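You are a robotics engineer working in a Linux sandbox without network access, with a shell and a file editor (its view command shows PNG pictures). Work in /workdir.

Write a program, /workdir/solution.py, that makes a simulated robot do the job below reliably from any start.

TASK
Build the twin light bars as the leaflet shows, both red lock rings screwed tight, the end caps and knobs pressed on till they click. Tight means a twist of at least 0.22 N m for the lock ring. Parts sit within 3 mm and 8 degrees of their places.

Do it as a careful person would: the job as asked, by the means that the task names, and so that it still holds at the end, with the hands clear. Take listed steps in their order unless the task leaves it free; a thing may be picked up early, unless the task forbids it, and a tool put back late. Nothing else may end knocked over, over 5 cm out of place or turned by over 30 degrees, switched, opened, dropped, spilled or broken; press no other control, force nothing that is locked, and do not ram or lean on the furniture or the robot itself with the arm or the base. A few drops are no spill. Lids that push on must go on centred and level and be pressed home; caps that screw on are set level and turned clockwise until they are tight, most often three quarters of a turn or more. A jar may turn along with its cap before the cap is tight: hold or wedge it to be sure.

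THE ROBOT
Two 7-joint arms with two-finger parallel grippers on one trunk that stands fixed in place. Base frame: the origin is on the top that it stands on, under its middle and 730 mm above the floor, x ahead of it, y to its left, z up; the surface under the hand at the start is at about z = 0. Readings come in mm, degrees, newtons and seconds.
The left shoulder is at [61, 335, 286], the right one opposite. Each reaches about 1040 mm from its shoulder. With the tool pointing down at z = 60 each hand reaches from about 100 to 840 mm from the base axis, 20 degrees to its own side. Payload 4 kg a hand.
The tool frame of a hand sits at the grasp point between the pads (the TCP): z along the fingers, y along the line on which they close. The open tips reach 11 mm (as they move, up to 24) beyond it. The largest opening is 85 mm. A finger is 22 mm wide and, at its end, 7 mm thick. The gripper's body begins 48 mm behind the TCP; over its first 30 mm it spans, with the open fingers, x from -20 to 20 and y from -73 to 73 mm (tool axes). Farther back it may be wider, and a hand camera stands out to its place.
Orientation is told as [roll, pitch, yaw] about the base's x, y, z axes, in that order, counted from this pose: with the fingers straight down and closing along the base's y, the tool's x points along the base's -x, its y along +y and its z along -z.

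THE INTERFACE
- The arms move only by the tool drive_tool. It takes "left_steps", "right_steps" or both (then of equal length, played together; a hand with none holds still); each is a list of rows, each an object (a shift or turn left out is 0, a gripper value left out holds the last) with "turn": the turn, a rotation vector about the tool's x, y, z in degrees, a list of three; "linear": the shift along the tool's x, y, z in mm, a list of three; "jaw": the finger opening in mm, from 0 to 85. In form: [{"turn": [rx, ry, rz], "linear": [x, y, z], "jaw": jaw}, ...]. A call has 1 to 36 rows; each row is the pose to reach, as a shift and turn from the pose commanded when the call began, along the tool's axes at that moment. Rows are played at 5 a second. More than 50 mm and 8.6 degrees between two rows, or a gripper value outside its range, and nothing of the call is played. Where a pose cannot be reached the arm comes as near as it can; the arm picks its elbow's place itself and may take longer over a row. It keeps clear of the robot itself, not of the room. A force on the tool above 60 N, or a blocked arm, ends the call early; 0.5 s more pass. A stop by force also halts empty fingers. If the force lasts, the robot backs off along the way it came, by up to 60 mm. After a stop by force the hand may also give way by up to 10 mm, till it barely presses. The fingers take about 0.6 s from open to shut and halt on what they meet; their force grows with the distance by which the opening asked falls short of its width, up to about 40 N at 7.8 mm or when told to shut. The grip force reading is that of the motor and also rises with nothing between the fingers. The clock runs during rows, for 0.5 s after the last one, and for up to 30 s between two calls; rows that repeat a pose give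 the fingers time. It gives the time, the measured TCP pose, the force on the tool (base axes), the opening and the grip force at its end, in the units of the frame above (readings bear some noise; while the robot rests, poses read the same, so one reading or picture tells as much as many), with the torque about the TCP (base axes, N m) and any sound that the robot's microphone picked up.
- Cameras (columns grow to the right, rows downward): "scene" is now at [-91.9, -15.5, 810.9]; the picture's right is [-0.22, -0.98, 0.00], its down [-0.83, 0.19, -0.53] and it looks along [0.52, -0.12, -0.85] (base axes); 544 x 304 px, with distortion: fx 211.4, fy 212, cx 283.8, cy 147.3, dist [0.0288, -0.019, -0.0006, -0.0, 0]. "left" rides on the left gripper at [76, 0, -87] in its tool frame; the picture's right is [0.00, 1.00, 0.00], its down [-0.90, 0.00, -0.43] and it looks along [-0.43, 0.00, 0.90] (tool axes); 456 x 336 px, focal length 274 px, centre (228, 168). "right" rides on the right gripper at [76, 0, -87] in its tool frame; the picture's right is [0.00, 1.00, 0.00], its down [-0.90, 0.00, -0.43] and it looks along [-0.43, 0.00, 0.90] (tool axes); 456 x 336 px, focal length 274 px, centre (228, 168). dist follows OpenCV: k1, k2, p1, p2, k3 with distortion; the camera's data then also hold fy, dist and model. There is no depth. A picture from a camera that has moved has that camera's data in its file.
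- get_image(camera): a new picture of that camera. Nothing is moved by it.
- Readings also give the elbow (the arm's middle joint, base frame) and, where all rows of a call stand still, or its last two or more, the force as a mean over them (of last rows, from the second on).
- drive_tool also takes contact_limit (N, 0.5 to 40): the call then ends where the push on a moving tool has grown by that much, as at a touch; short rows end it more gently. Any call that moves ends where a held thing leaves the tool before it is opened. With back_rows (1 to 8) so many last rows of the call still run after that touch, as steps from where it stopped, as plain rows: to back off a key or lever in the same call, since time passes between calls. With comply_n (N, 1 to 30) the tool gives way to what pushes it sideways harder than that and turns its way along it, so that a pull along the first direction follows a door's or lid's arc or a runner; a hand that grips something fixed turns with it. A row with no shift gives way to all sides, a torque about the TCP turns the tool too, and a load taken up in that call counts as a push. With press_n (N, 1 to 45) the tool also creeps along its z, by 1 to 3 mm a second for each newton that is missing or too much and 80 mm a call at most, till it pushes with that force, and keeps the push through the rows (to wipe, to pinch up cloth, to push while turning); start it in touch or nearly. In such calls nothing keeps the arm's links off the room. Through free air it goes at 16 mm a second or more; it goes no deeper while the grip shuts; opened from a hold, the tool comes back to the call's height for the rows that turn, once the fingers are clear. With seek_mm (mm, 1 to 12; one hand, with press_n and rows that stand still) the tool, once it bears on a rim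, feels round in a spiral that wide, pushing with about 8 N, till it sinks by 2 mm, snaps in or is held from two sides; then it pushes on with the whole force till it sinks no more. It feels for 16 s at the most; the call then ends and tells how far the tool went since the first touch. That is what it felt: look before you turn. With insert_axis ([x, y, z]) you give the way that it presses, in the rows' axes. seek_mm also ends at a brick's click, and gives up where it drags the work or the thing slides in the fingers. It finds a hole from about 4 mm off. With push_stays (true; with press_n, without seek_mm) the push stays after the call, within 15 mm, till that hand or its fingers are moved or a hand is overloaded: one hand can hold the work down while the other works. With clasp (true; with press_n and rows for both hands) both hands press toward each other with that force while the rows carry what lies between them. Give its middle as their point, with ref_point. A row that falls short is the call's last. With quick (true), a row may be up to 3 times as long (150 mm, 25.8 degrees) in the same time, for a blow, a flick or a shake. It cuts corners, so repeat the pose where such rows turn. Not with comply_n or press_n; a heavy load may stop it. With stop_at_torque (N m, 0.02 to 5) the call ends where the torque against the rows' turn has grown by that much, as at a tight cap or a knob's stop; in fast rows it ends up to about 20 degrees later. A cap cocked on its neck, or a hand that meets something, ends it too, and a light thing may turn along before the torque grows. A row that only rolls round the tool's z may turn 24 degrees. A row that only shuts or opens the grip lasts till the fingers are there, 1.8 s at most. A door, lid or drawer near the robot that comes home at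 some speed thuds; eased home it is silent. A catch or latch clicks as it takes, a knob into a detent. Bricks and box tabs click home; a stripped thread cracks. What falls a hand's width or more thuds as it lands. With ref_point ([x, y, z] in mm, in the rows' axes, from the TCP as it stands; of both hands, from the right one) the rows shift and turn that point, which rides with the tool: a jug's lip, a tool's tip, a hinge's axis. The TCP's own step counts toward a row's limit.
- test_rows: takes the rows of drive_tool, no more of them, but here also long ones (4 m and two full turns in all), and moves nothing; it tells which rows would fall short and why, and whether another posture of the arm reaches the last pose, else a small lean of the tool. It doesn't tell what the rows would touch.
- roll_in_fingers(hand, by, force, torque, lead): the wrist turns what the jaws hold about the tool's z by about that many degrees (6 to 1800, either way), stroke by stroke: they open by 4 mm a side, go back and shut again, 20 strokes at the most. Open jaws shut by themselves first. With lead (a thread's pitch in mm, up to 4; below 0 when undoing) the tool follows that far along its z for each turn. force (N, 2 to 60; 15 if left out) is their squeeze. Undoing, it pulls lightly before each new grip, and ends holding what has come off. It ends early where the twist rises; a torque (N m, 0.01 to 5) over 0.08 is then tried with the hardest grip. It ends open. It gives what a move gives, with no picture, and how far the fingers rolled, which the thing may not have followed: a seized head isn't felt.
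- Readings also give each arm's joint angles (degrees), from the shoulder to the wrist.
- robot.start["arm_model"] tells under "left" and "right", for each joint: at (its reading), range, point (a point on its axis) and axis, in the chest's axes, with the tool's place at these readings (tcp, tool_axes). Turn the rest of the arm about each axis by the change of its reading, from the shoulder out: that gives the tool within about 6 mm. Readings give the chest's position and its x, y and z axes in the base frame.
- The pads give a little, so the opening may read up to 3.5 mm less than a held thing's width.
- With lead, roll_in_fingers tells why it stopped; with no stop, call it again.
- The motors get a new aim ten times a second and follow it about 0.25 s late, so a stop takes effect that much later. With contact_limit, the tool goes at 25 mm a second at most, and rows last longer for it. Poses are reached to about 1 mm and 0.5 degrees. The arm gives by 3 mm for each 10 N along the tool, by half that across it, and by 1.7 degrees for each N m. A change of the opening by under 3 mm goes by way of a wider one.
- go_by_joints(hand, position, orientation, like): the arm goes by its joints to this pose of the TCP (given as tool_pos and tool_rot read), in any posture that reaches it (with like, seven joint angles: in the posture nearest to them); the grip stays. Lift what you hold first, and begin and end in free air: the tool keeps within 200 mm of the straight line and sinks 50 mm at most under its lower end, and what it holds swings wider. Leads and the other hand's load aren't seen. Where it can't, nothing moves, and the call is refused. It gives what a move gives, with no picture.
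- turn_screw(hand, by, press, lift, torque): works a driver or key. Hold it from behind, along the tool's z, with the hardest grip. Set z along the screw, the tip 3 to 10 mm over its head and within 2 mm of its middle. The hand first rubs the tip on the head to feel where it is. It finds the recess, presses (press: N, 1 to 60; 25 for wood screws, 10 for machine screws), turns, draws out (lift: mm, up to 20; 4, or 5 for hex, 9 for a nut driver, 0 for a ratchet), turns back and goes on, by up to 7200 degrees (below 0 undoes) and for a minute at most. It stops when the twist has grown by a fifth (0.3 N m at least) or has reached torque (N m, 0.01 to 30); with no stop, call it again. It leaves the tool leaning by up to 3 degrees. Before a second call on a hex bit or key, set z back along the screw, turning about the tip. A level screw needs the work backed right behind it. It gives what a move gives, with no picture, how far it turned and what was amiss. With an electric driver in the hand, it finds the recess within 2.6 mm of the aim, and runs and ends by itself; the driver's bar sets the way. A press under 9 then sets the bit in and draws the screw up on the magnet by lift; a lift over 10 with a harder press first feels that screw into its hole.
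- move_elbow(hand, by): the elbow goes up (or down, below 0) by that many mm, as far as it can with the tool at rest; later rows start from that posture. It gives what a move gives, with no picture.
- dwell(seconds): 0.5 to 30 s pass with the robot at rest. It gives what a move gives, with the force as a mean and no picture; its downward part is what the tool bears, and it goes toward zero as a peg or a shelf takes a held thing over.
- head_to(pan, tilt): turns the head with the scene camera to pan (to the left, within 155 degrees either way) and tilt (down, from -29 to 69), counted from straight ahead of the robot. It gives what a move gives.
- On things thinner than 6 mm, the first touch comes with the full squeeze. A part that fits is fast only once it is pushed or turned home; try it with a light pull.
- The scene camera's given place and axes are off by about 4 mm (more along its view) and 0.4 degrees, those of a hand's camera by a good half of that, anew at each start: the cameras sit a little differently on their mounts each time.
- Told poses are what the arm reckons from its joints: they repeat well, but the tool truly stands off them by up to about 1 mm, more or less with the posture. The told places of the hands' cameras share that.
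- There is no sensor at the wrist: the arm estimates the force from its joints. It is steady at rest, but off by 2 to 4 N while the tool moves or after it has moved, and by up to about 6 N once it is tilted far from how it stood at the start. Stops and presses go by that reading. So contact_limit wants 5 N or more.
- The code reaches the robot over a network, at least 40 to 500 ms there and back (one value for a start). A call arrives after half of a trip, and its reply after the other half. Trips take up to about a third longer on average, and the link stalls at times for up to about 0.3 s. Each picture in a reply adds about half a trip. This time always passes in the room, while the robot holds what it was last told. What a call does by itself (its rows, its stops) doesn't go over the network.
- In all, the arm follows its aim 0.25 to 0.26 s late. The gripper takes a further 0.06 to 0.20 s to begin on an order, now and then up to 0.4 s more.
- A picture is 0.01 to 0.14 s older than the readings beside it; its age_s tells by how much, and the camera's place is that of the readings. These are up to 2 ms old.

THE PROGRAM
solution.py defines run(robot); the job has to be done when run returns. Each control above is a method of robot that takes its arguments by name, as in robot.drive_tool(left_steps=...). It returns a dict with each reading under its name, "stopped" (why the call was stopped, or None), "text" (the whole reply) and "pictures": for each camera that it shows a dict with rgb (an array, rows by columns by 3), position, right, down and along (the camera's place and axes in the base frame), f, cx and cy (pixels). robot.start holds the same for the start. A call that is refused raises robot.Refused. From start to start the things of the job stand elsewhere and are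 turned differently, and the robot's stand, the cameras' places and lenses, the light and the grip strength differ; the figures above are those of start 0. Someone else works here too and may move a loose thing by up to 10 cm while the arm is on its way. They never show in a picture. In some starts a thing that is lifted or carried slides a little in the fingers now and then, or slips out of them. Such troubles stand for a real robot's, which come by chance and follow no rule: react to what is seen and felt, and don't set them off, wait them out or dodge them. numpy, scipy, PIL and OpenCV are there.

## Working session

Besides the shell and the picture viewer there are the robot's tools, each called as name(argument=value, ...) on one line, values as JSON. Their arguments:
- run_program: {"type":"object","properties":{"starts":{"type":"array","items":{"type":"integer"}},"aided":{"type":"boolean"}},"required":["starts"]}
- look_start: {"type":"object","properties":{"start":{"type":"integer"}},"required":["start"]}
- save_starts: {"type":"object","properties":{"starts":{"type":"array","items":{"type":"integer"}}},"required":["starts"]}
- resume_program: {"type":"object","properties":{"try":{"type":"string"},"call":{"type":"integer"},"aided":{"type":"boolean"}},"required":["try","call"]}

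Start 0 reads:
clock: 0.0
left_tool_pos: [451.5, 87.5, 266.5]
left_tool_rot: [0.0, 0.0, 0.1]
left_ft_force: [0.0, 0.0, 0.0]
left_moment: [0.0, 0.0, 0.0]
left_width: 85.0
left_grasp_force: 0.1
left_joint angles: [12.5, 25.6, -29.2, 84.7, 12.7, 73.0, 136.9]
left_elbow: [236.1, 296.9, 667.0]
right_tool_pos: [459.9, -289.7, 304.7]
right_tool_rot: [-0.1, 0.0, 0.0]
right_ft_force: [0.0, 0.0, 0.0]
right_moment: [0.0, 0.0, 0.0]
right_width: 85.0
right_grasp_force: 0.1
right_joint angles: [-43.0, 36.7, -84.7, 89.8, 36.6, 87.0, 137.4]
right_elbow: [233.0, -505.8, 627.0]
chest position: [-0.1, 0.1, 285.9]
chest axes: [[1.0, 0.0004, 0.0], [-0.0004, 1.0, 0.0], [0.0, 0.0, 1.0]]
head pan, tilt: [-12.8, 57.8]
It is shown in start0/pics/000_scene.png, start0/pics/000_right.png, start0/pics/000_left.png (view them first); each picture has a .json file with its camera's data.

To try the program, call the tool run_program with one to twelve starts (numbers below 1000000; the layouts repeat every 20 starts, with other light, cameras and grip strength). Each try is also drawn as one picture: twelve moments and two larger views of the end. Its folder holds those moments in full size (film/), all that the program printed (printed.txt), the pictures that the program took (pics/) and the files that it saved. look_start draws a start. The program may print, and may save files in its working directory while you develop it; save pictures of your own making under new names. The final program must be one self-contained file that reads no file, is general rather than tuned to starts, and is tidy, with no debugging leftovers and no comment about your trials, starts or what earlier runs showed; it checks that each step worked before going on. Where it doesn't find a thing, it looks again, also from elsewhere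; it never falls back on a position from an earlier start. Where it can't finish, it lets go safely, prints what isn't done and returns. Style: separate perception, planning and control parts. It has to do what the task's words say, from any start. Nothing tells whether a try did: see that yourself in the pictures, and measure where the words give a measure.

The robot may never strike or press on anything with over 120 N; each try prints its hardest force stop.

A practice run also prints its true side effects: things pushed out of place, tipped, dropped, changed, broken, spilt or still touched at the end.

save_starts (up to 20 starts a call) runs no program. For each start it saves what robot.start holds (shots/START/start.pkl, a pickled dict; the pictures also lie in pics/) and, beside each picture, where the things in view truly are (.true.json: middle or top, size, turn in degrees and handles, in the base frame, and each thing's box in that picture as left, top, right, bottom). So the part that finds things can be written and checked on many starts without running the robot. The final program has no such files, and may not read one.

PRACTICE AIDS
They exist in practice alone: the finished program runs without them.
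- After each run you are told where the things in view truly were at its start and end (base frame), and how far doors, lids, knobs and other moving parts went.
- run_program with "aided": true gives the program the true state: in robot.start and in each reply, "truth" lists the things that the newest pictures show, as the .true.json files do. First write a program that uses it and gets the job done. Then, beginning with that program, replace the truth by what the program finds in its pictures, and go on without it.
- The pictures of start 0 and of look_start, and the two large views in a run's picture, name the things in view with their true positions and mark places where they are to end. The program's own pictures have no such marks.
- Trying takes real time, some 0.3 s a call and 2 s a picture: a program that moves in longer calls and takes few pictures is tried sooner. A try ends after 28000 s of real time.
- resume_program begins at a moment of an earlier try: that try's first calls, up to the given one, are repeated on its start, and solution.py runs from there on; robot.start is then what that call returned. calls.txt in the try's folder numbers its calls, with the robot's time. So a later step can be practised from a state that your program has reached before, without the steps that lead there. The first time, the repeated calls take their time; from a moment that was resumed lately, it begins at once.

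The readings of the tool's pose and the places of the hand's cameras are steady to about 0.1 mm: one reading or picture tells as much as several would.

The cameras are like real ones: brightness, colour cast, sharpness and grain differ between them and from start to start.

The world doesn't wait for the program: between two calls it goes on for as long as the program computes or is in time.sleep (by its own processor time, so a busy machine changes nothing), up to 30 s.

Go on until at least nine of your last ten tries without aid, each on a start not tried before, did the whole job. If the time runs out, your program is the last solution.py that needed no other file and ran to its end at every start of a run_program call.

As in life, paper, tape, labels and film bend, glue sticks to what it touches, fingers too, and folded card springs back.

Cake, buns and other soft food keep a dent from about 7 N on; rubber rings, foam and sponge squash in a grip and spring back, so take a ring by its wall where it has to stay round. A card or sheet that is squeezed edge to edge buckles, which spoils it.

```bash
cd /workdir; ls -laR . | head -50; cat start0/pics/*.json; nproc; free -g; python3 -c "import cv2, scipy, numpy; print(cv2.__version__, scipy.__version__, numpy.__version__)"
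```

```text
.:
total 16
drwxr-xr-x  4 agent agent 4096 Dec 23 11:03 .
drwxr-xr-x 22 root  root  4096 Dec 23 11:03 ..
drwxr-xr-x  2 agent agent 4096 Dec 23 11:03 pics
drwxr-xr-x  3 agent agent 4096 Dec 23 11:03 start0

./pics:
total 8
drwxr-xr-x 2 agent agent 4096 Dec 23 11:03 .
drwxr-xr-x 4 agent agent 4096 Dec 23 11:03 ..

./start0:
total 12
drwxr-xr-x 3 agent agent 4096 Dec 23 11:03 .
drwxr-xr-x 4 agent agent 4096 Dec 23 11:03 ..
drwxr-xr-x 2 agent agent 4096 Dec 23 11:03 pics

./start0/pics:
total 696
drwxr-xr-x 2 agent agent   4096 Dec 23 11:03 .
drwxr-xr-x 3 agent agent   4096 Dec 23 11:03 ..
-rw-r--r-- 1 agent agent    188 Jan  1  1970 000_left.json
-rw-r--r-- 1 agent agent 189883 Jan  1  1970 000_left.png
-rw-r--r-- 1 agent agent    195 Jan  1  1970 000_right.json
-rw-r--r-- 1 agent agent 224365 Jan  1  1970 000_right.png
-rw-r--r-- 1 agent agent    271 Jan  1  1970 000_scene.json
-rw-r--r-- 1 agent agent 270600 Jan  1  1970 000_scene.png
{"position": [375.7, 86.9, 353.3], "right": [-0.0008, 1.0, 0.0013], "down": [0.903, 0.0002, 0.4296], "along": [0.4296, 0.0015, -0.903], "f": 274.0, "cx": 228.0, "cy": 168.0, "age_s": 0.02}{"position": [383.9, -289.7, 391.1], "right": [-0.0002, 1.0, -0.0003], "down": [0.9031, 0.0004, 0.4294], "along": [0.4294, -0.0002, -0.9031], "f": 274.0, "cx": 228.0, "cy": 168.0, "age_s": 0.039}{"position": [-91.9, -15.5, 810.9], "right": [-0.222, -0.9751, 0.0], "down": [-0.8251, 0.1878, -0.5329], "along": [0.5196, -0.1183, -0.8462], "f": 211.4, "cx": 283.8, "cy": 147.3, "fy": 212.0, "dist": [0.0288, -0.019, -0.0006, -0.0, 0], "model": "radial", "age_s": 0.018}2
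               total        used        free      shared  buff/cache   available
Mem:               3           0           3           0           0           3
Swap:              0           0           0
4.12.0 1.16.1 2.3.5
```

View /workdir/start0/pics/000_scene.png

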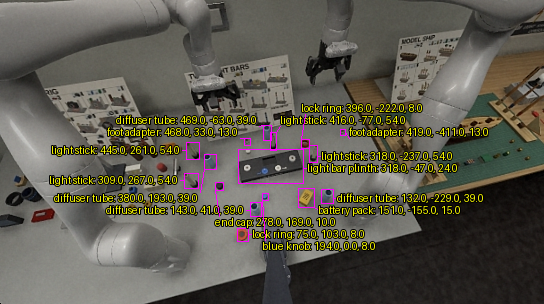

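View /workdir/start0/pics/000_right.png

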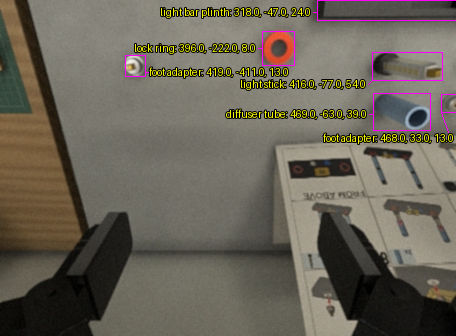

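View /workdir/start0/pics/000_left.png

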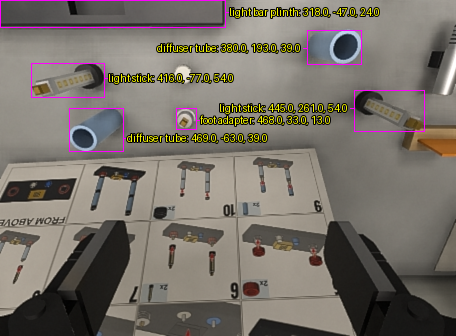

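save_starts(starts=[0,1,2,3,4,5,6,7,8,9,10,11,12,13,14,15,16,17,18,19])

```text
shots/0: start.pkl, pics/000_scene.true.json, pics/000_right.true.json, pics/000_left.true.json
shots/1: start.pkl, pics/000_scene.true.json, pics/000_right.true.json, pics/000_left.true.json
shots/2: start.pkl, pics/000_scene.true.json, pics/000_right.true.json, pics/000_left.true.json
shots/3: start.pkl, pics/000_scene.true.json, pics/000_right.true.json, pics/000_left.true.json
shots/4: start.pkl, pics/000_scene.true.json, pics/000_right.true.json, pics/000_left.true.json
shots/5: start.pkl, pics/000_scene.true.json, pics/000_right.true.json, pics/000_left.true.json
shots/6: start.pkl, pics/000_scene.true.json, pics/000_right.true.json, pics/000_left.true.json
shots/7: start.pkl, pics/000_scene.true.json, pics/000_right.true.json, pics/000_left.true.json
shots/8: start.pkl, pics/000_scene.true.json, pics/000_right.true.json, pics/000_left.true.json
shots/9: start.pkl, pics/000_scene.true.json, pics/000_right.true.json, pics/000_left.true.json
shots/10: start.pkl, pics/000_scene.true.json, pics/000_right.true.json, pics/000_left.true.json
shots/11: start.pkl, pics/000_scene.true.json, pics/000_right.true.json, pics/000_left.true.json
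shots/12: start.pkl, pics/000_scene.true.json, pics/000_right.true.json, pics/000_left.true.json
shots/13: start.pkl, pics/000_scene.true.json, pics/000_right.true.json, pics/000_left.true.json
shots/14: start.pkl, pics/000_scene.true.json, pics/000_right.true.json, pics/000_left.true.json
shots/15: start.pkl, pics/000_scene.true.json, pics/000_right.true.json, pics/000_left.true.json
shots/16: start.pkl, pics/000_scene.true.json, pics/000_right.true.json, pics/000_left.true.json
shots/17: start.pkl, pics/000_scene.true.json, pics/000_right.true.json, pics/000_left.true.json
shots/18: start.pkl, pics/000_scene.true.json, pics/000_right.true.json, pics/000_left.true.json
shots/19: start.pkl, pics/000_scene.true.json, pics/000_right.true.json, pics/000_left.true.json
```

```bash
cd /workdir; ls shots/0/pics; cat shots/0/pics/000_scene.true.json; echo; python3 -c "
import pickle
d=pickle.load(open('shots/0/start.pkl','rb'))
for k,v in d.items():
    if k=='pictures':
        for c,p in v.items(): print(c,{a:(b if a!='rgb' else b.shape) for a,b in p.items()})
    else: print(k,v)
"
```

```text
000_left.json
000_left.png
000_left.true.json
000_right.json
000_right.png
000_right.true.json
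000_scene.json
000_scene.png
000_scene.true.json
{"time_s": 0.0, "things": [{"name": "light bar plinth", "centre": [318.0, -47.0, 24.0], "size": [260.0, 90.0, 47.0], "yaw": -90.0, "tilt": 0, "foot_top_z": [0.0, 47.0], "box": [238, 149, 303, 183]}, {"name": "foot adapter", "centre": [468.0, 33.0, 13.0], "size": [26.0, 26.0, 26.0], "yaw": 54.0, "tilt": 0, "foot_top_z": [0.0, 26.0], "box": [244, 138, 250, 145]}, {"name": "light stick", "centre": [309.0, 267.0, 54.0], "size": [28.0, 28.0, 108.0], "yaw": 96.0, "tilt": 0, "foot_top_z": [0.0, 108.0], "box": [184, 173, 198, 188]}, {"name": "diffuser tube", "centre": [380.0, 193.0, 39.0], "size": [28.0, 28.0, 78.0], "yaw": -135.0, "tilt": 0, "foot_top_z": [0.0, 79.0], "box": [204, 154, 216, 169]}, {"name": "light stick", "centre": [445.0, 261.0, 54.0], "size": [28.0, 28.0, 108.0], "yaw": -17.0, "tilt": 0, "foot_top_z": [0.0, 108.0], "box": [186, 142, 199, 159]}, {"name": "diffuser tube", "centre": [143.0, 41.0, 39.0], "size": [28.0, 28.0, 78.0], "yaw": -55.0, "tilt": 0, "foot_top_z": [0.0, 79.0], "box": [250, 202, 261, 216]}, {"name": "foot adapter", "centre": [419.0, -411.0, 13.0], "size": [26.0, 26.0, 26.0], "yaw": 10.0, "tilt": 0, "foot_top_z": [0.0, 26.0], "box": [340, 129, 345, 135]}, {"name": "light stick", "centre": [318.0, -237.0, 54.0], "size": [28.0, 28.0, 108.0], "yaw": -17.0, "tilt": 0, "foot_top_z": [0.0, 108.0], "box": [309, 145, 317, 162]}, {"name": "diffuser tube", "centre": [132.0, -229.0, 39.0], "size": [28.0, 28.0, 78.0], "yaw": 47.0, "tilt": 0, "foot_top_z": [0.0, 79.0], "box": [321, 189, 333, 203]}, {"name": "light stick", "centre": [416.0, -77.0, 54.0], "size": [28.0, 28.0, 108.0], "yaw": -79.0, "tilt": 0, "foot_top_z": [0.0, 108.0], "box": [270, 132, 276, 150]}, {"name": "diffuser tube", "centre": [469.0, -63.0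, 39.0], "size": [28.0, 28.0, 78.0], "yaw": 138.0, "tilt": 0, "foot_top_z": [0.0, 79.0], "box": [263, 125, 271, 140]}, {"name": "battery pack", "centre": [151.0, -155.0, 15.0], "size": [56.0, 36.0, 30.0], "yaw": 136.0, "tilt": 0, "foot_top_z": [0.0, 30.0], "box": [298, 188, 314, 207]}, {"name": "lock ring", "centre": [75.0, 103.0, 8.0], "size": [38.0, 38.0, 16.0], "yaw": 114.0, "tilt": 0, "foot_top_z": [0.0, 16.0], "box": [237, 228, 248, 241]}, {"name": "end cap", "centre": [278.0, 169.0, 10.0], "size": [28.0, 28.0, 19.0], "yaw": 156.0, "tilt": 0, "foot_top_z": [0.0, 19.0], "box": [215, 182, 223, 190]}, {"name": "blue knob", "centre": [194.0, 0.0, 8.0], "size": [20.0, 20.0, 16.0], "yaw": 28.0, "tilt": 0, "foot_top_z": [0.0, 16.0], "box": [262, 193, 268, 200]}, {"name": "lock ring", "centre": [396.0, -222.0, 8.0], "size": [38.0, 38.0, 16.0], "yaw": -102.0, "tilt": 0, "foot_top_z": [0.0, 16.0], "box": [301, 139, 309, 148]}]}
stopped None
text clock: 0.0
left_tool_pos: [451.5, 87.5, 266.5]
left_tool_rot: [0.0, 0.0, 0.1]
left_ft_force: [0.0, 0.0, 0.0]
left_moment: [0.0, 0.0, 0.0]
left_width: 85.0
left_grasp_force: 0.1
left_joint angles: [12.5, 25.6, -29.2, 84.7, 12.7, 73.0, 136.9]
left_elbow: [236.1, 296.9, 667.0]
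right_tool_pos: [459.9, -289.7, 304.7]
right_tool_rot: [-0.1, 0.0, 0.0]
right_ft_force: [0.0, 0.0, 0.0]
right_moment: [0.0, 0.0, 0.0]
right_width: 85.0
right_grasp_force: 0.1
right_joint angles: [-43.0, 36.7, -84.7, 89.8, 36.6, 87.0, 137.4]
right_elbow: [233.0, -505.8, 627.0]
chest position: [-0.1, 0.1, 285.9]
chest axes: [[1.0, 0.0004, 0.0], [-0.0004, 1.0, 0.0], [0.0, 0.0, 1.0]]
head pan, tilt: [-12.8, 57.8]
clock 0.0
left_tool_pos [451.5, 87.5, 266.5]
left_tool_rot [0.0, 0.0, 0.1]
left_ft_force [0.0, 0.0, 0.0]
left_moment [0.0, 0.0, 0.0]
left_width 85.0
left_grasp_force 0.1
left_joint angles [12.5, 25.6, -29.2, 84.7, 12.7, 73.0, 136.9]
left_elbow [236.1, 296.9, 667.0]
right_tool_pos [459.9, -289.7, 304.7]
right_tool_rot [-0.1, 0.0, 0.0]
right_ft_force [0.0, 0.0, 0.0]
right_moment [0.0, 0.0, 0.0]
right_width 85.0
right_grasp_force 0.1
right_joint angles [-43.0, 36.7, -84.7, 89.8, 36.6, 87.0, 137.4]
right_elbow [233.0, -505.8, 627.0]
chest position [-0.1, 0.1, 285.9]
chest axes [[1.0, 0.0004, 0.0], [-0.0004, 1.0, 0.0], [0.0, 0.0, 1.0]]
head pan, tilt [-12.8, 57.8]
scene {'position': array([-91.9, -15.5, 810.9]), 'right': array([-0.222 , -0.9751,  0.    ]), 'down': array([-0.8251,  0.1878, -0.5329]), 'along': array([ 0.5196, -0.1183, -0.8462]), 'f': 211.4, 'cx': 283.8, 'cy': 147.3, 'fy': 212.0, 'dist': array([ 0.0288, -0.019 , -0.0006, -0.    ,  0.    ]), 'model': 'radial', 'age_s': 0.018, 'rgb': (304, 544, 3)}
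right {'position': array([ 383.9, -289.7,  391.1]), 'right': array([-2.e-04,  1.e+00, -3.e-04]), 'down': array([9.031e-01, 4.000e-04, 4.294e-01]), 'along': array([ 4.294e-01, -2.000e-04, -9.031e-01]), 'f': 274.0, 'cx': 228.0, 'cy': 168.0, 'age_s': 0.039, 'rgb': (336, 456, 3)}
left {'position': array([375.7,  86.9, 353.3]), 'right': array([-8.0e-04,  1.0e+00,  1.3e-03]), 'down': array([9.030e-01, 2.000e-04, 4.296e-01]), 'along': array([ 0.4296,  0.0015, -0.903 ]), 'f': 274.0, 'cx': 228.0, 'cy': 168.0, 'age_s': 0.02, 'rgb': (336, 456, 3)}
arm_model {'left': {'at': [12.51, 25.6, -29.2, 84.73, 12.75, 72.99, 136.92], 'range': [[-175.0, 175.0], [-126.0, 126.0], [-175.0, 175.0], [2.0, 145.0], [-175.0, 175.0], [-117.0, 117.0], [-175.0, 175.0]], 'point': [[60.0, 330.0, -128.3], [61.2, 335.2, 0.0], [151.3, 321.8, 189.8], [236.1, 297.3, 380.8], [377.8, 156.4, 321.2], [451.7, 87.1, 290.2], [451.6, 87.0, 122.7]], 'axis': [[0.0, 0.0, -1.0], [0.2166, 0.9763, 0.0], [0.4218, -0.0936, 0.9018], [0.6186, 0.7569, -0.2108], [0.6988, -0.6527, -0.2927], [0.6826, 0.7308, 0.0002], [-0.0001, 0.0003, -1.0]], 'slides': [False, False, False, False, False, False, False], 'tcp': [451.6, 87.1, -19.3], 'tool_axes': [[-1.0, -0.0006, 0.0001], [-0.0006, 1.0, 0.0003], [-0.0001, 0.0003, -1.0]]}, 'right': {'at': [-43.0, 36.71, -84.68, 89.79, 36.62, 87.05, 137.38], 'range': [[-175.0, 175.0], [-126.0, 126.0], [-175.0, 175.0], [2.0, 145.0], [-175.0, 175.0], [-117.0, 117.0], [-175.0, 175.0]], 'point': [[60.0, -330.0, -128.3], [56.3, -333.9, 0.0], [144.0, -424.4, 168.7], [232.6, -506.2, 341.1], [382.5, -361.4, 334.0], [460.2, -289.7, 328.4], [460.1, -289.7, 161.0]], 'axis': [[0.0, 0.0, 1.0], [0.682, 0.7314, 0.0], [-0.4372, 0.4077, -0.8017], [-0.5206, 0.6121, 0.5952], [-0.735, -0.6761, 0.0525], [-0.677, 0.7359, -0.0007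], [0.0003, 0.0012, 1.0]], 'slides': [False, False, False, False, False, False, False], 'tcp': [460.0, -289.9, 18.9], 'tool_axes': [[-1.0, 0.0002, 0.0003], [0.0002, 1.0, -0.0011], [-0.0003, -0.0012, -1.0]]}}
```

look_start(start=1)

```text
clock: 0.0
left_tool_pos: [517.5, 375.0, 341.9]
left_tool_rot: [-0.1, -0.1, 0.0]
left_ft_force: [0.0, 0.0, 0.0]
left_moment: [0.0, 0.0, 0.0]
left_width: 85.1
left_grasp_force: 0.0
left_joint angles: [26.7, 25.1, 52.4, 76.3, -19.7, 87.9, -156.3]
left_elbow: [226.8, 255.0, 664.9]
right_tool_pos: [446.7, -110.6, 319.0]
right_tool_rot: [0.0, 0.0, -0.1]
right_ft_force: [0.0, 0.0, 0.0]
right_moment: [0.0, 0.0, 0.0]
right_width: 85.1
right_grasp_force: 0.0
right_joint angles: [6.5, 22.3, -34.4, 80.6, 12.5, 81.0, 139.1]
right_elbow: [215.9, -318.8, 677.0]
chest position: [-0.1, 0.1, 285.8]
chest axes: [[1.0, 0.0, 0.0], [0.0, 1.0, 0.0], [0.0, 0.0, 1.0]]
head pan, tilt: [-3.7, 61.5]
pictures: runs/002_start1/pics/000_scene.png, runs/002_start1/pics/000_right.png, runs/002_start1/pics/000_left.png
```

```bash
cd /workdir; mkdir -p dev; cat > dev/mont.py <<'E'
import sys, cv2, numpy as np
def mont(files, out, cols=2, s=1.0):
    ims=[cv2.imread(f) if isinstance(f,str) else f for f in files]
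    ims=[cv2.resize(i,None,fx=s,fy=s,interpolation=cv2.INTER_CUBIC) for i in ims]
    h=max(i.shape[0] for i in ims); w=max(i.shape[1] for i in ims)
    rows=(len(ims)+cols-1)//cols
    M=np.zeros((rows*h,cols*w,3),np.uint8)
    for k,i in enumerate(ims):
        M[k//cols*h:k//cols*h+i.shape[0],k%cols*w:k%cols*w+i.shape[1]]=i
    cv2.imwrite(out,M)
if __name__=='__main__':
    mont(sys.argv[4:],sys.argv[1],int(sys.argv[2]),float(sys.argv[3]))
E
python3 dev/mont.py /tmp/a.png 2 1.8 shots/{0,1,2,3,4,5}/pics/000_scene.png
python3 dev/mont.py /tmp/b.png 4 1 shots/{0,1,2,3,4,5,6,7}/pics/000_{right,left}.png
python3 - <<'E'
import json
for s in range(20):
    T={}
    for c in ['scene','left','right']:
        for t in json.load(open(f'/workdir/shots/{s}/pics/000_{c}.true.json'))['things']:
            T[(t['name'],tuple(t['centre']))]=t
    print('---',s)
    print('; '.join(f"{k[0]} {k[1][0]:.0f},{k[1][1]:.0f},{k[1][2]:.0f} y{t['yaw']:.0f}"+(f" t{t['tilt']}" if t['tilt'] else '') for k,t in sorted(T.items())))
E
```

```text
--- 0
battery pack 151,-155,15 y136; blue knob 194,0,8 y28; diffuser tube 132,-229,39 y47; diffuser tube 143,41,39 y-55; diffuser tube 380,193,39 y-135; diffuser tube 469,-63,39 y138; end cap 278,169,10 y156; foot adapter 419,-411,13 y10; foot adapter 468,33,13 y54; light bar plinth 318,-47,24 y-90; light stick 309,267,54 y96; light stick 318,-237,54 y-17; light stick 416,-77,54 y-79; light stick 445,261,54 y-17; lock ring 75,103,8 y114; lock ring 396,-222,8 y-102
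--- 1
battery pack 122,37,15 y162; blue knob 455,-34,8 y-70; diffuser tube 159,-29,39 y39; diffuser tube 183,228,39 y-139; diffuser tube 204,135,39 y-161; diffuser tube 405,134,39 y-26; end cap 337,291,10 y15; foot adapter 102,-185,13 y149; foot adapter 434,-96,13 y-97; light bar plinth 307,20,24 y-90; light stick 350,-274,54 y156; light stick 355,198,54 y141; light stick 431,26,54 y-43; light stick 584,255,54 y5; lock ring 414,-191,8 y-13; lock ring 465,211,8 y-29
--- 2
battery pack 232,154,15 y171; blue knob 229,-215,8 y-167; diffuser tube 133,-47,39 y171; diffuser tube 173,35,39 y4; diffuser tube 470,69,39 y149; diffuser tube 477,218,39 y-17; end cap 228,291,10 y-87; foot adapter 186,-55,13 y-143; foot adapter 473,-133,13 y159; light bar plinth 327,-28,24 y-74; light stick 353,291,54 y5; light stick 361,243,54 y73; light stick 380,-347,54 y-17; light stick 432,-218,54 y92; lock ring 220,-285,8 y53; lock ring 396,160,8 y158
--- 3
battery pack 99,84,15 y99; blue knob 484,-218,8 y-174; diffuser tube 204,-249,39 y-165; diffuser tube 257,-167,39 y71; diffuser tube 429,64,39 y-8; diffuser tube 486,-18,39 y-176; end cap 211,-52,10 y112; foot adapter 231,152,13 y164; foot adapter 441,-278,13 y61; light bar plinth 348,-97,24 y-91; light stick 144,-9,54 y-48; light stick 403,-419,54 y60; light stick 435,-143,54 y-1; light stick 484,-156,54 y-31; lock ring 220,81,8 y-133; lock ring 275,-333,8 y-40
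--- 4
battery pack 287,27,15 y0; blue knob 408,246,8 y-30; diffuser tube 139,-219,39 y-139; diffuser tube 248,232,39 y28; diffuser tube 262,-94,39 y156; diffuser tube 273,126,39 y-86; end cap 438,146,10 y102; foot adapter 162,65,13 y-178; foot adapter 457,-273,13 y106; light bar plinth 414,-41,24 y-91; light stick 120,243,54 y3; light stick 163,-147,54 y-177; light stick 363,-266,54 y161; light stick 558,256,54 y115; lock ring 269,-355,8 y115; lock ring 345,155,8 y102
--- 5
battery pack 128,205,15 y91; blue knob 222,-150,8 y-168; diffuser tube 250,-252,39 y177; diffuser tube 312,235,39 y-166; diffuser tube 378,-195,39 y-179; diffuser tube 476,243,39 y-53; end cap 434,-1,10 y-94; foot adapter 310,-211,13 y-18; foot adapter 470,50,13 y55; light bar plinth 338,-11,24 y-90; light stick 232,87,54 y71; light stick 435,-365,54 y-31; light stick 439,113,54 y-87; light stick 481,-85,54 y4; lock ring 378,-260,8 y-52; lock ring 437,174,8 y99
--- 6
battery pack 43,-213,15 y96; blue knob 448,24,8 y89; diffuser tube 148,46,39 y81; diffuser tube 252,-362,39 y120; diffuser tube 385,-166,39 y-25; diffuser tube 435,264,39 y75; end cap 418,129,10 y160; foot adapter 369,-72,13 y27; foot adapter 442,-250,13 y76; light bar plinth 263,-36,24 y-79; light stick 135,-113,54 y89; light stick 215,278,54 y-143; light stick 243,177,54 y-65; light stick 391,37,54 y69; lock ring 112,192,8 y161; lock ring 154,-175,8 y86
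--- 7
battery pack 190,-66,15 y53; blue knob 395,229,8 y130; diffuser tube 213,-143,39 y-41; diffuser tube 481,-111,39 y94; diffuser tube 487,128,39 y129; diffuser tube 488,26,39 y-126; end cap 309,232,10 y-142; foot adapter 232,260,13 y-82; foot adapter 249,-346,13 y138; light bar plinth 345,-35,24 y-94; light stick 446,-251,54 y153; light stick 446,-45,54 y147; light stick 450,-186,54 y53; light stick 486,215,54 y-164; lock ring 157,233,8 y1; lock ring 171,-221,8 y123
--- 8
battery pack 209,56,15 y135; blue knob 199,-25,8 y-9; diffuser tube 178,299,39 y97; diffuser tube 352,-247,39 y111; diffuser tube 437,-92,39 y38; diffuser tube 463,-26,39 y47; end cap 254,-98,10 y-162; foot adapter 258,-27,13 y39; foot adapter 382,173,13 y109; light bar plinth 345,-10,24 y-90; light stick 59,190,54 y173; light stick 108,-153,54 y13; light stick 248,175,54 y-166; light stick 299,-298,54 y-90; lock ring 412,-193,8 y-77; lock ring 449,124,8 y-7
--- 9
battery pack 292,-177,15 y46; blue knob 183,73,8 y81; diffuser tube 160,20,39 y154; diffuser tube 225,335,39 y58; diffuser tube 378,-231,39 y40; diffuser tube 432,-291,39 y-32; end cap 409,158,10 y-79; foot adapter 131,-121,13 y-174; foot adapter 237,210,13 y37; light bar plinth 295,40,24 y-90; light stick 201,157,54 y-57; light stick 372,61,54 y178; light stick 416,10,54 y-17; light stick 423,91,54 y-27; lock ring 179,-295,8 y7; lock ring 295,249,8 y-91
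--- 10
battery pack 209,-187,15 y124; blue knob 191,18,8 y-160; diffuser tube 248,-9,39 y2; diffuser tube 335,-264,39 y-3; diffuser tube 448,261,39 y22; diffuser tube 476,62,39 y-27; end cap 168,155,10 y72; foot adapter 254,133,13 y-114; foot adapter 455,-101,13 y72; light bar plinth 348,51,24 y-92; light stick 138,63,54 y-51; light stick 379,298,54 y100; light stick 461,201,54 y-6; light stick 477,-18,54 y-177; lock ring 251,343,8 y166; lock ring 395,-258,8 y70
--- 11
battery pack 441,294,15 y-21; blue knob 483,85,8 y-49; diffuser tube 155,-174,39 y-94; diffuser tube 210,362,39 y85; diffuser tube 329,283,39 y-30; diffuser tube 463,-121,39 y111; end cap 466,-41,10 y134; foot adapter 197,102,13 y-71; foot adapter 400,-161,13 y168; light bar plinth 345,60,24 y-90; light stick 125,191,54 y107; light stick 265,-260,54 y72; light stick 386,-258,54 y37; light stick 432,104,54 y57; lock ring 232,-94,8 y75; lock ring 468,186,8 y83
--- 12
battery pack 107,152,15 y76; blue knob 184,184,8 y-152; diffuser tube 168,-267,39 y-115; diffuser tube 186,359,39 y-116; diffuser tube 217,76,39 y-72; diffuser tube 256,-223,39 y-151; end cap 443,46,10 y-131; foot adapter 148,-197,13 y123; foot adapter 427,101,13 y80; light bar plinth 342,21,24 y-91; light stick 104,-127,54 y168; light stick 251,-23,54 y-123; light stick 445,-88,54 y-131; light stick 475,-24,54 y33; lock ring 266,-374,8 y174; lock ring 458,232,8 y73
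--- 13
battery pack 282,108,15 y151; blue knob 215,107,8 y67; diffuser tube 344,-84,39 y-100; diffuser tube 368,-245,39 y-31; diffuser tube 440,193,39 y-139; diffuser tube 483,254,39 y-171; end cap 248,267,10 y-38; foot adapter 260,-296,13 y30; foot adapter 276,-93,13 y-22; light bar plinth 424,-29,24 y-91; light stick 209,193,54 y-32; light stick 285,-171,54 y171; light stick 352,254,54 y-74; light stick 510,-282,54 y-118; lock ring 172,320,8 y-113; lock ring 424,-358,8 y-69
--- 14
battery pack 193,-122,15 y178; blue knob 199,33,8 y-21; diffuser tube 156,-245,39 y0; diffuser tube 173,-325,39 y-41; diffuser tube 192,160,39 y2; diffuser tube 421,223,39 y91; end cap 117,207,10 y-173; foot adapter 140,-58,13 y-76; foot adapter 344,306,13 y-142; light bar plinth 349,38,24 y66; light stick 31,188,54 y128; light stick 116,63,54 y-122; light stick 285,277,54 y-47; light stick 404,-159,54 y14; lock ring 218,228,8 y0; lock ring 302,-224,8 y159
--- 15
battery pack 340,-197,15 y-94; blue knob 451,-17,8 y-21; diffuser tube 152,-211,39 y166; diffuser tube 171,-369,39 y-152; diffuser tube 177,121,39 y0; diffuser tube 448,-91,39 y-117; end cap 466,102,10 y-118; foot adapter 175,-161,13 y-97; foot adapter 202,-90,13 y-62; light bar plinth 340,27,24 y-84; light stick 168,231,54 y-41; light stick 194,313,54 y-121; light stick 263,-187,54 y-35; light stick 404,-155,54 y-10; lock ring 435,246,8 y-99; lock ring 482,-178,8 y92
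--- 16
battery pack 434,-114,15 y106; blue knob 183,-215,8 y-96; diffuser tube 147,68,39 y168; diffuser tube 234,99,39 y167; diffuser tube 301,-329,39 y-69; diffuser tube 358,-410,39 y166; end cap 308,66,10 y-99; end cap 537,-332,10 y40; foot adapter 253,-16,13 y-114; light bar plinth 345,-110,24 y-90; light stick 228,-228,54 y69; light stick 391,87,54 y-164; light stick 443,-267,54 y-125; lock ring 151,186,8 y-50; lock ring 451,-383,8 y-29; white knob 243,-115,8 y22
--- 17
battery pack 217,111,15 y-141; blue knob 149,76,8 y5; diffuser tube 161,342,39 y56; diffuser tube 270,-142,39 y85; diffuser tube 301,-207,39 y-142; diffuser tube 470,197,39 y-21; end cap 409,256,10 y-177; foot adapter 224,-57,13 y169; foot adapter 336,362,13 y167; light bar plinth 333,58,24 y89; light stick 219,-179,54 y101; light stick 395,-123,54 y-177; light stick 420,73,54 y149; light stick 475,53,54 y-38; lock ring 261,236,8 y54; lock ring 428,-11,8 y76
--- 18
battery pack 70,-71,15 y95; blue knob 221,155,8 y67; diffuser tube 108,27,39 y11; diffuser tube 153,-144,39 y48; diffuser tube 318,203,39 y80; diffuser tube 469,203,39 y-180; end cap 25,145,10 y-89; foot adapter 203,-57,13 y174; foot adapter 400,-194,13 y-36; light bar plinth 295,-10,24 y-90; light stick 97,110,54 y-16; light stick 200,35,54 y96; light stick 383,-88,54 y-113; light stick 390,231,54 y-10; lock ring 153,183,8 y-69; lock ring 349,-268,8 y180
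--- 19
battery pack 56,172,15 y101; blue knob 372,220,8 y-52; diffuser tube 300,277,39 y63; diffuser tube 326,-381,39 y-34; diffuser tube 346,-168,39 y-65; diffuser tube 432,231,39 y144; end cap 466,-39,10 y167; foot adapter 225,135,13 y120; foot adapter 427,-213,13 y108; light bar plinth 361,4,24 y-90; light stick 178,-358,54 y-10; light stick 231,271,54 y33; light stick 250,45,54 y-2; light stick 420,-266,54 y-82; lock ring 128,38,8 y-51; lock ring 219,-230,8 y-121
```

View /tmp/a.png

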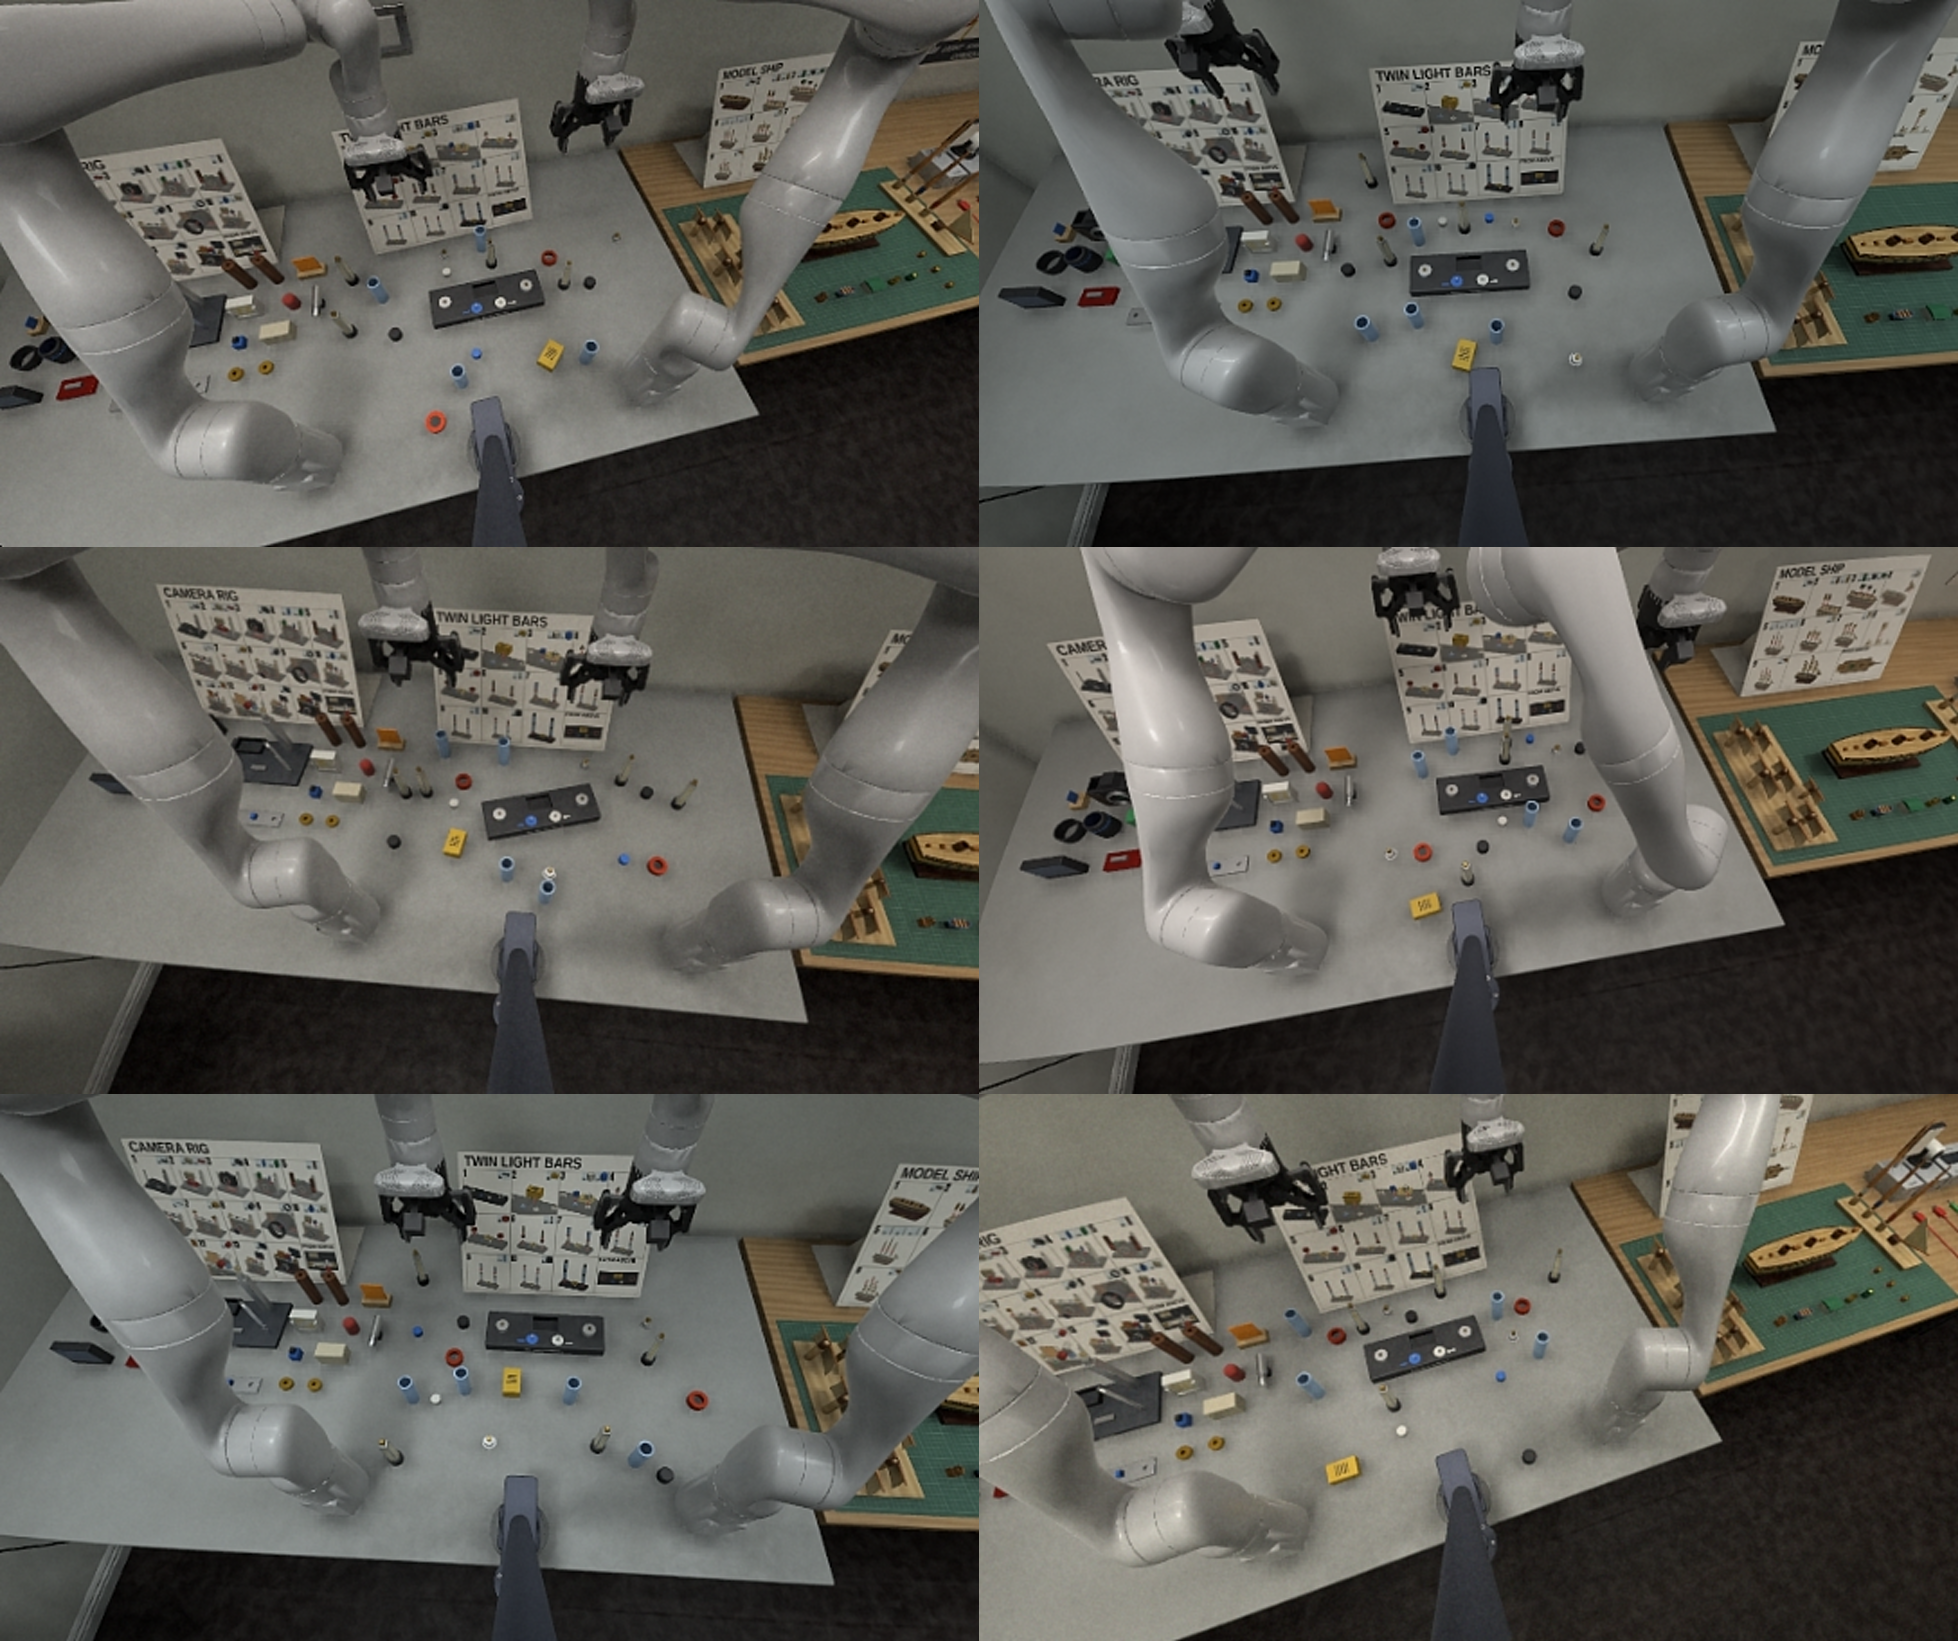

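View /tmp/b.png

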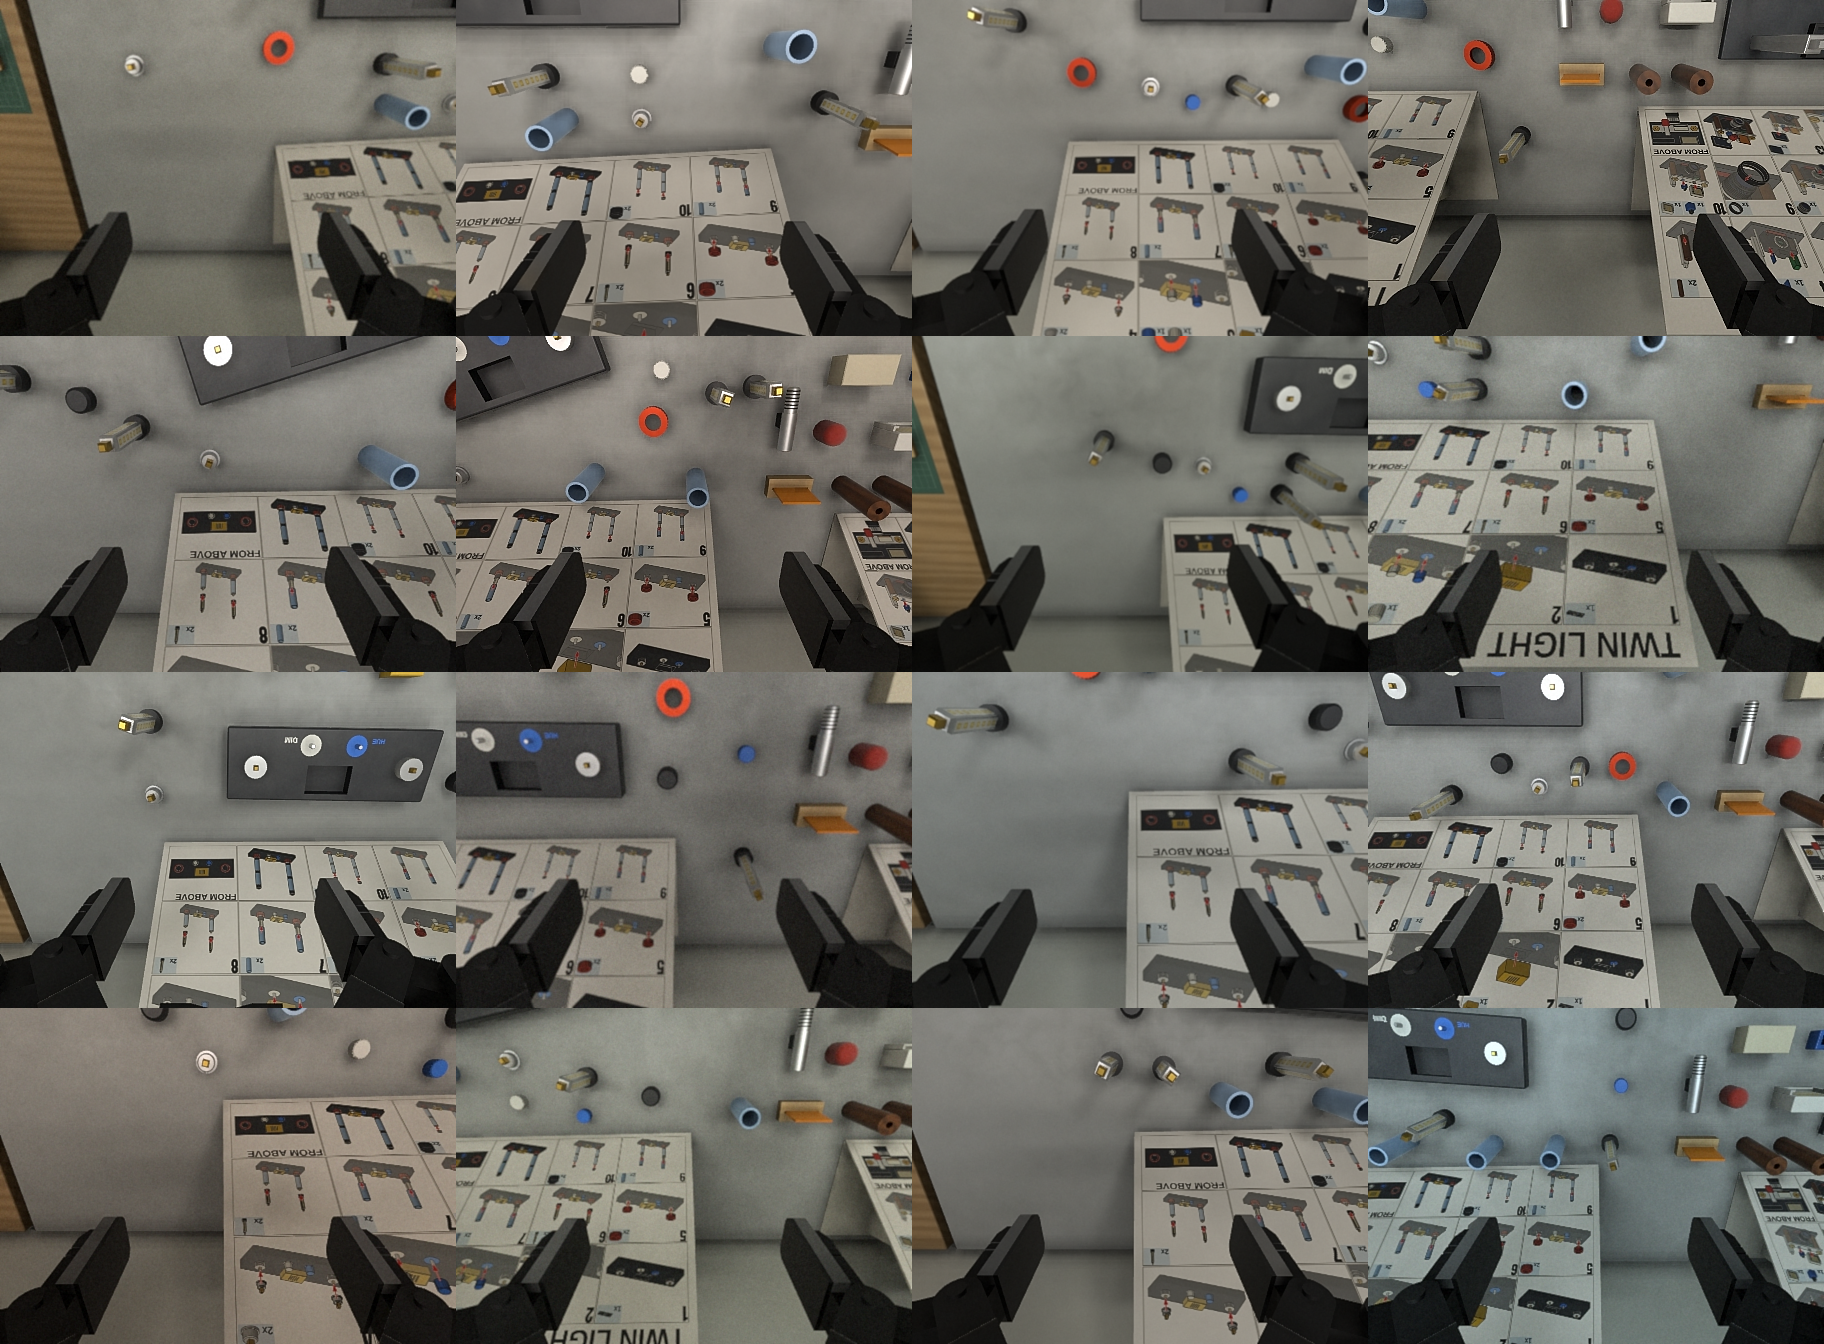

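```bash
cd /workdir; cat > dev/lib0.py <<'E'
import numpy as np, cv2, pickle, time
from scipy.spatial.transform import Rotation as Rot
R0=np.diag([-1.,1,-1])
def rpy(r,p,y): return Rot.from_euler('xyz',[r,p,y],degrees=True).as_matrix()@R0
CAM=np.array([76.,0,-87])
class Arm:
    def __init__(s,robot,side):
        s.r=robot; s.side=side; s.take(robot.start); s.sync(); s.jaw=s.width
    def take(s,o):
        s.last=o; k=s.side
        s.pos=np.array(o[k+'_tool_pos'],float); s.rot=rpy(*o[k+'_tool_rot']); s.width=o[k+'_width']
        s.force=np.array(o[k+'_ft_force']); s.q=o.get(k+'_joint angles')
    def sync(s): s.cp=s.pos.copy(); s.cR=s.rot.copy()
    def move(s,p=None,R=None,jaw=None,v=40,w=8,hold=0,show=False,**kw):
        p=s.cp.copy() if p is None else np.array(p,float); R=s.cR.copy() if R is None else R
        while True:
            d=s.cR.T@(p-s.cp); rv=Rot.from_matrix(s.cR.T@R).as_rotvec(degrees=True)
            n=max(1,int(np.ceil(max(np.linalg.norm(d)/v,np.linalg.norm(rv)/w))))
            m=min(n,36-hold)
            rows=[dict(linear=(d*i/n).tolist(),turn=(rv*i/n).tolist()) for i in range(1,m+1)]
            rows+= [dict(rows[-1]) for _ in range(hold)]
            if jaw is not None:
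                for r in rows: r['jaw']=jaw
            o=s.r.drive_tool(**{s.side+'_steps':rows},**kw)
            s.take(o)
            if show: print(o['text'])
            if o['stopped'] or kw.get('press_n'):
                print('stopped',o['stopped']); s.sync(); return o
            s.cp=s.cp+s.cR@(d*m/n); s.cR=s.cR@Rot.from_rotvec(rv*m/n,degrees=True).as_matrix()
            if m==n: return o
    def cam_to(s,c,R,**kw): return s.move(np.array(c)-R@CAM,R,**kw)
    def look(s,target,R,dist,**kw):
        along=R@np.array([-.4295,0,.9031])
        return s.cam_to(np.array(target)-along*dist,R,**kw)
    def pic(s):
        return s.r.get_image(camera=s.side)
E
cat dev/lib0.py > solution.py; cat >> solution.py <<'E'
def run(robot):
    print(robot.start.get('truth'))
    print([a for a in dir(robot)])
    L=Arm(robot,'left'); Rr=Arm(robot,'right')
    t=time.time()
    o=Rr.move([350,-450,300],show=True); print(o.keys(), o['pictures'].keys(), time.time()-t)
    R=rpy(0,-40,0)
    L.move([350,80,330],R)
    L.look([580,0,180],R,400); o=L.pic(); print(o['text'], o.keys())
    for (x,z) in [(600,265),(570,165),(540,70)]:
        for y in [150,50,-50,-150]:
            R=rpy(0,-40 if z>100 else -20,0)
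            o=L.look([x,y,z+25],R,180); print(L.pos,L.cp,L.force)
            L.pic()
    L.move([350,450,300],rpy(0,0,0))
    o=robot.get_image(camera='scene'); print(o.get('truth'))
E
```

```text
(no output)
```

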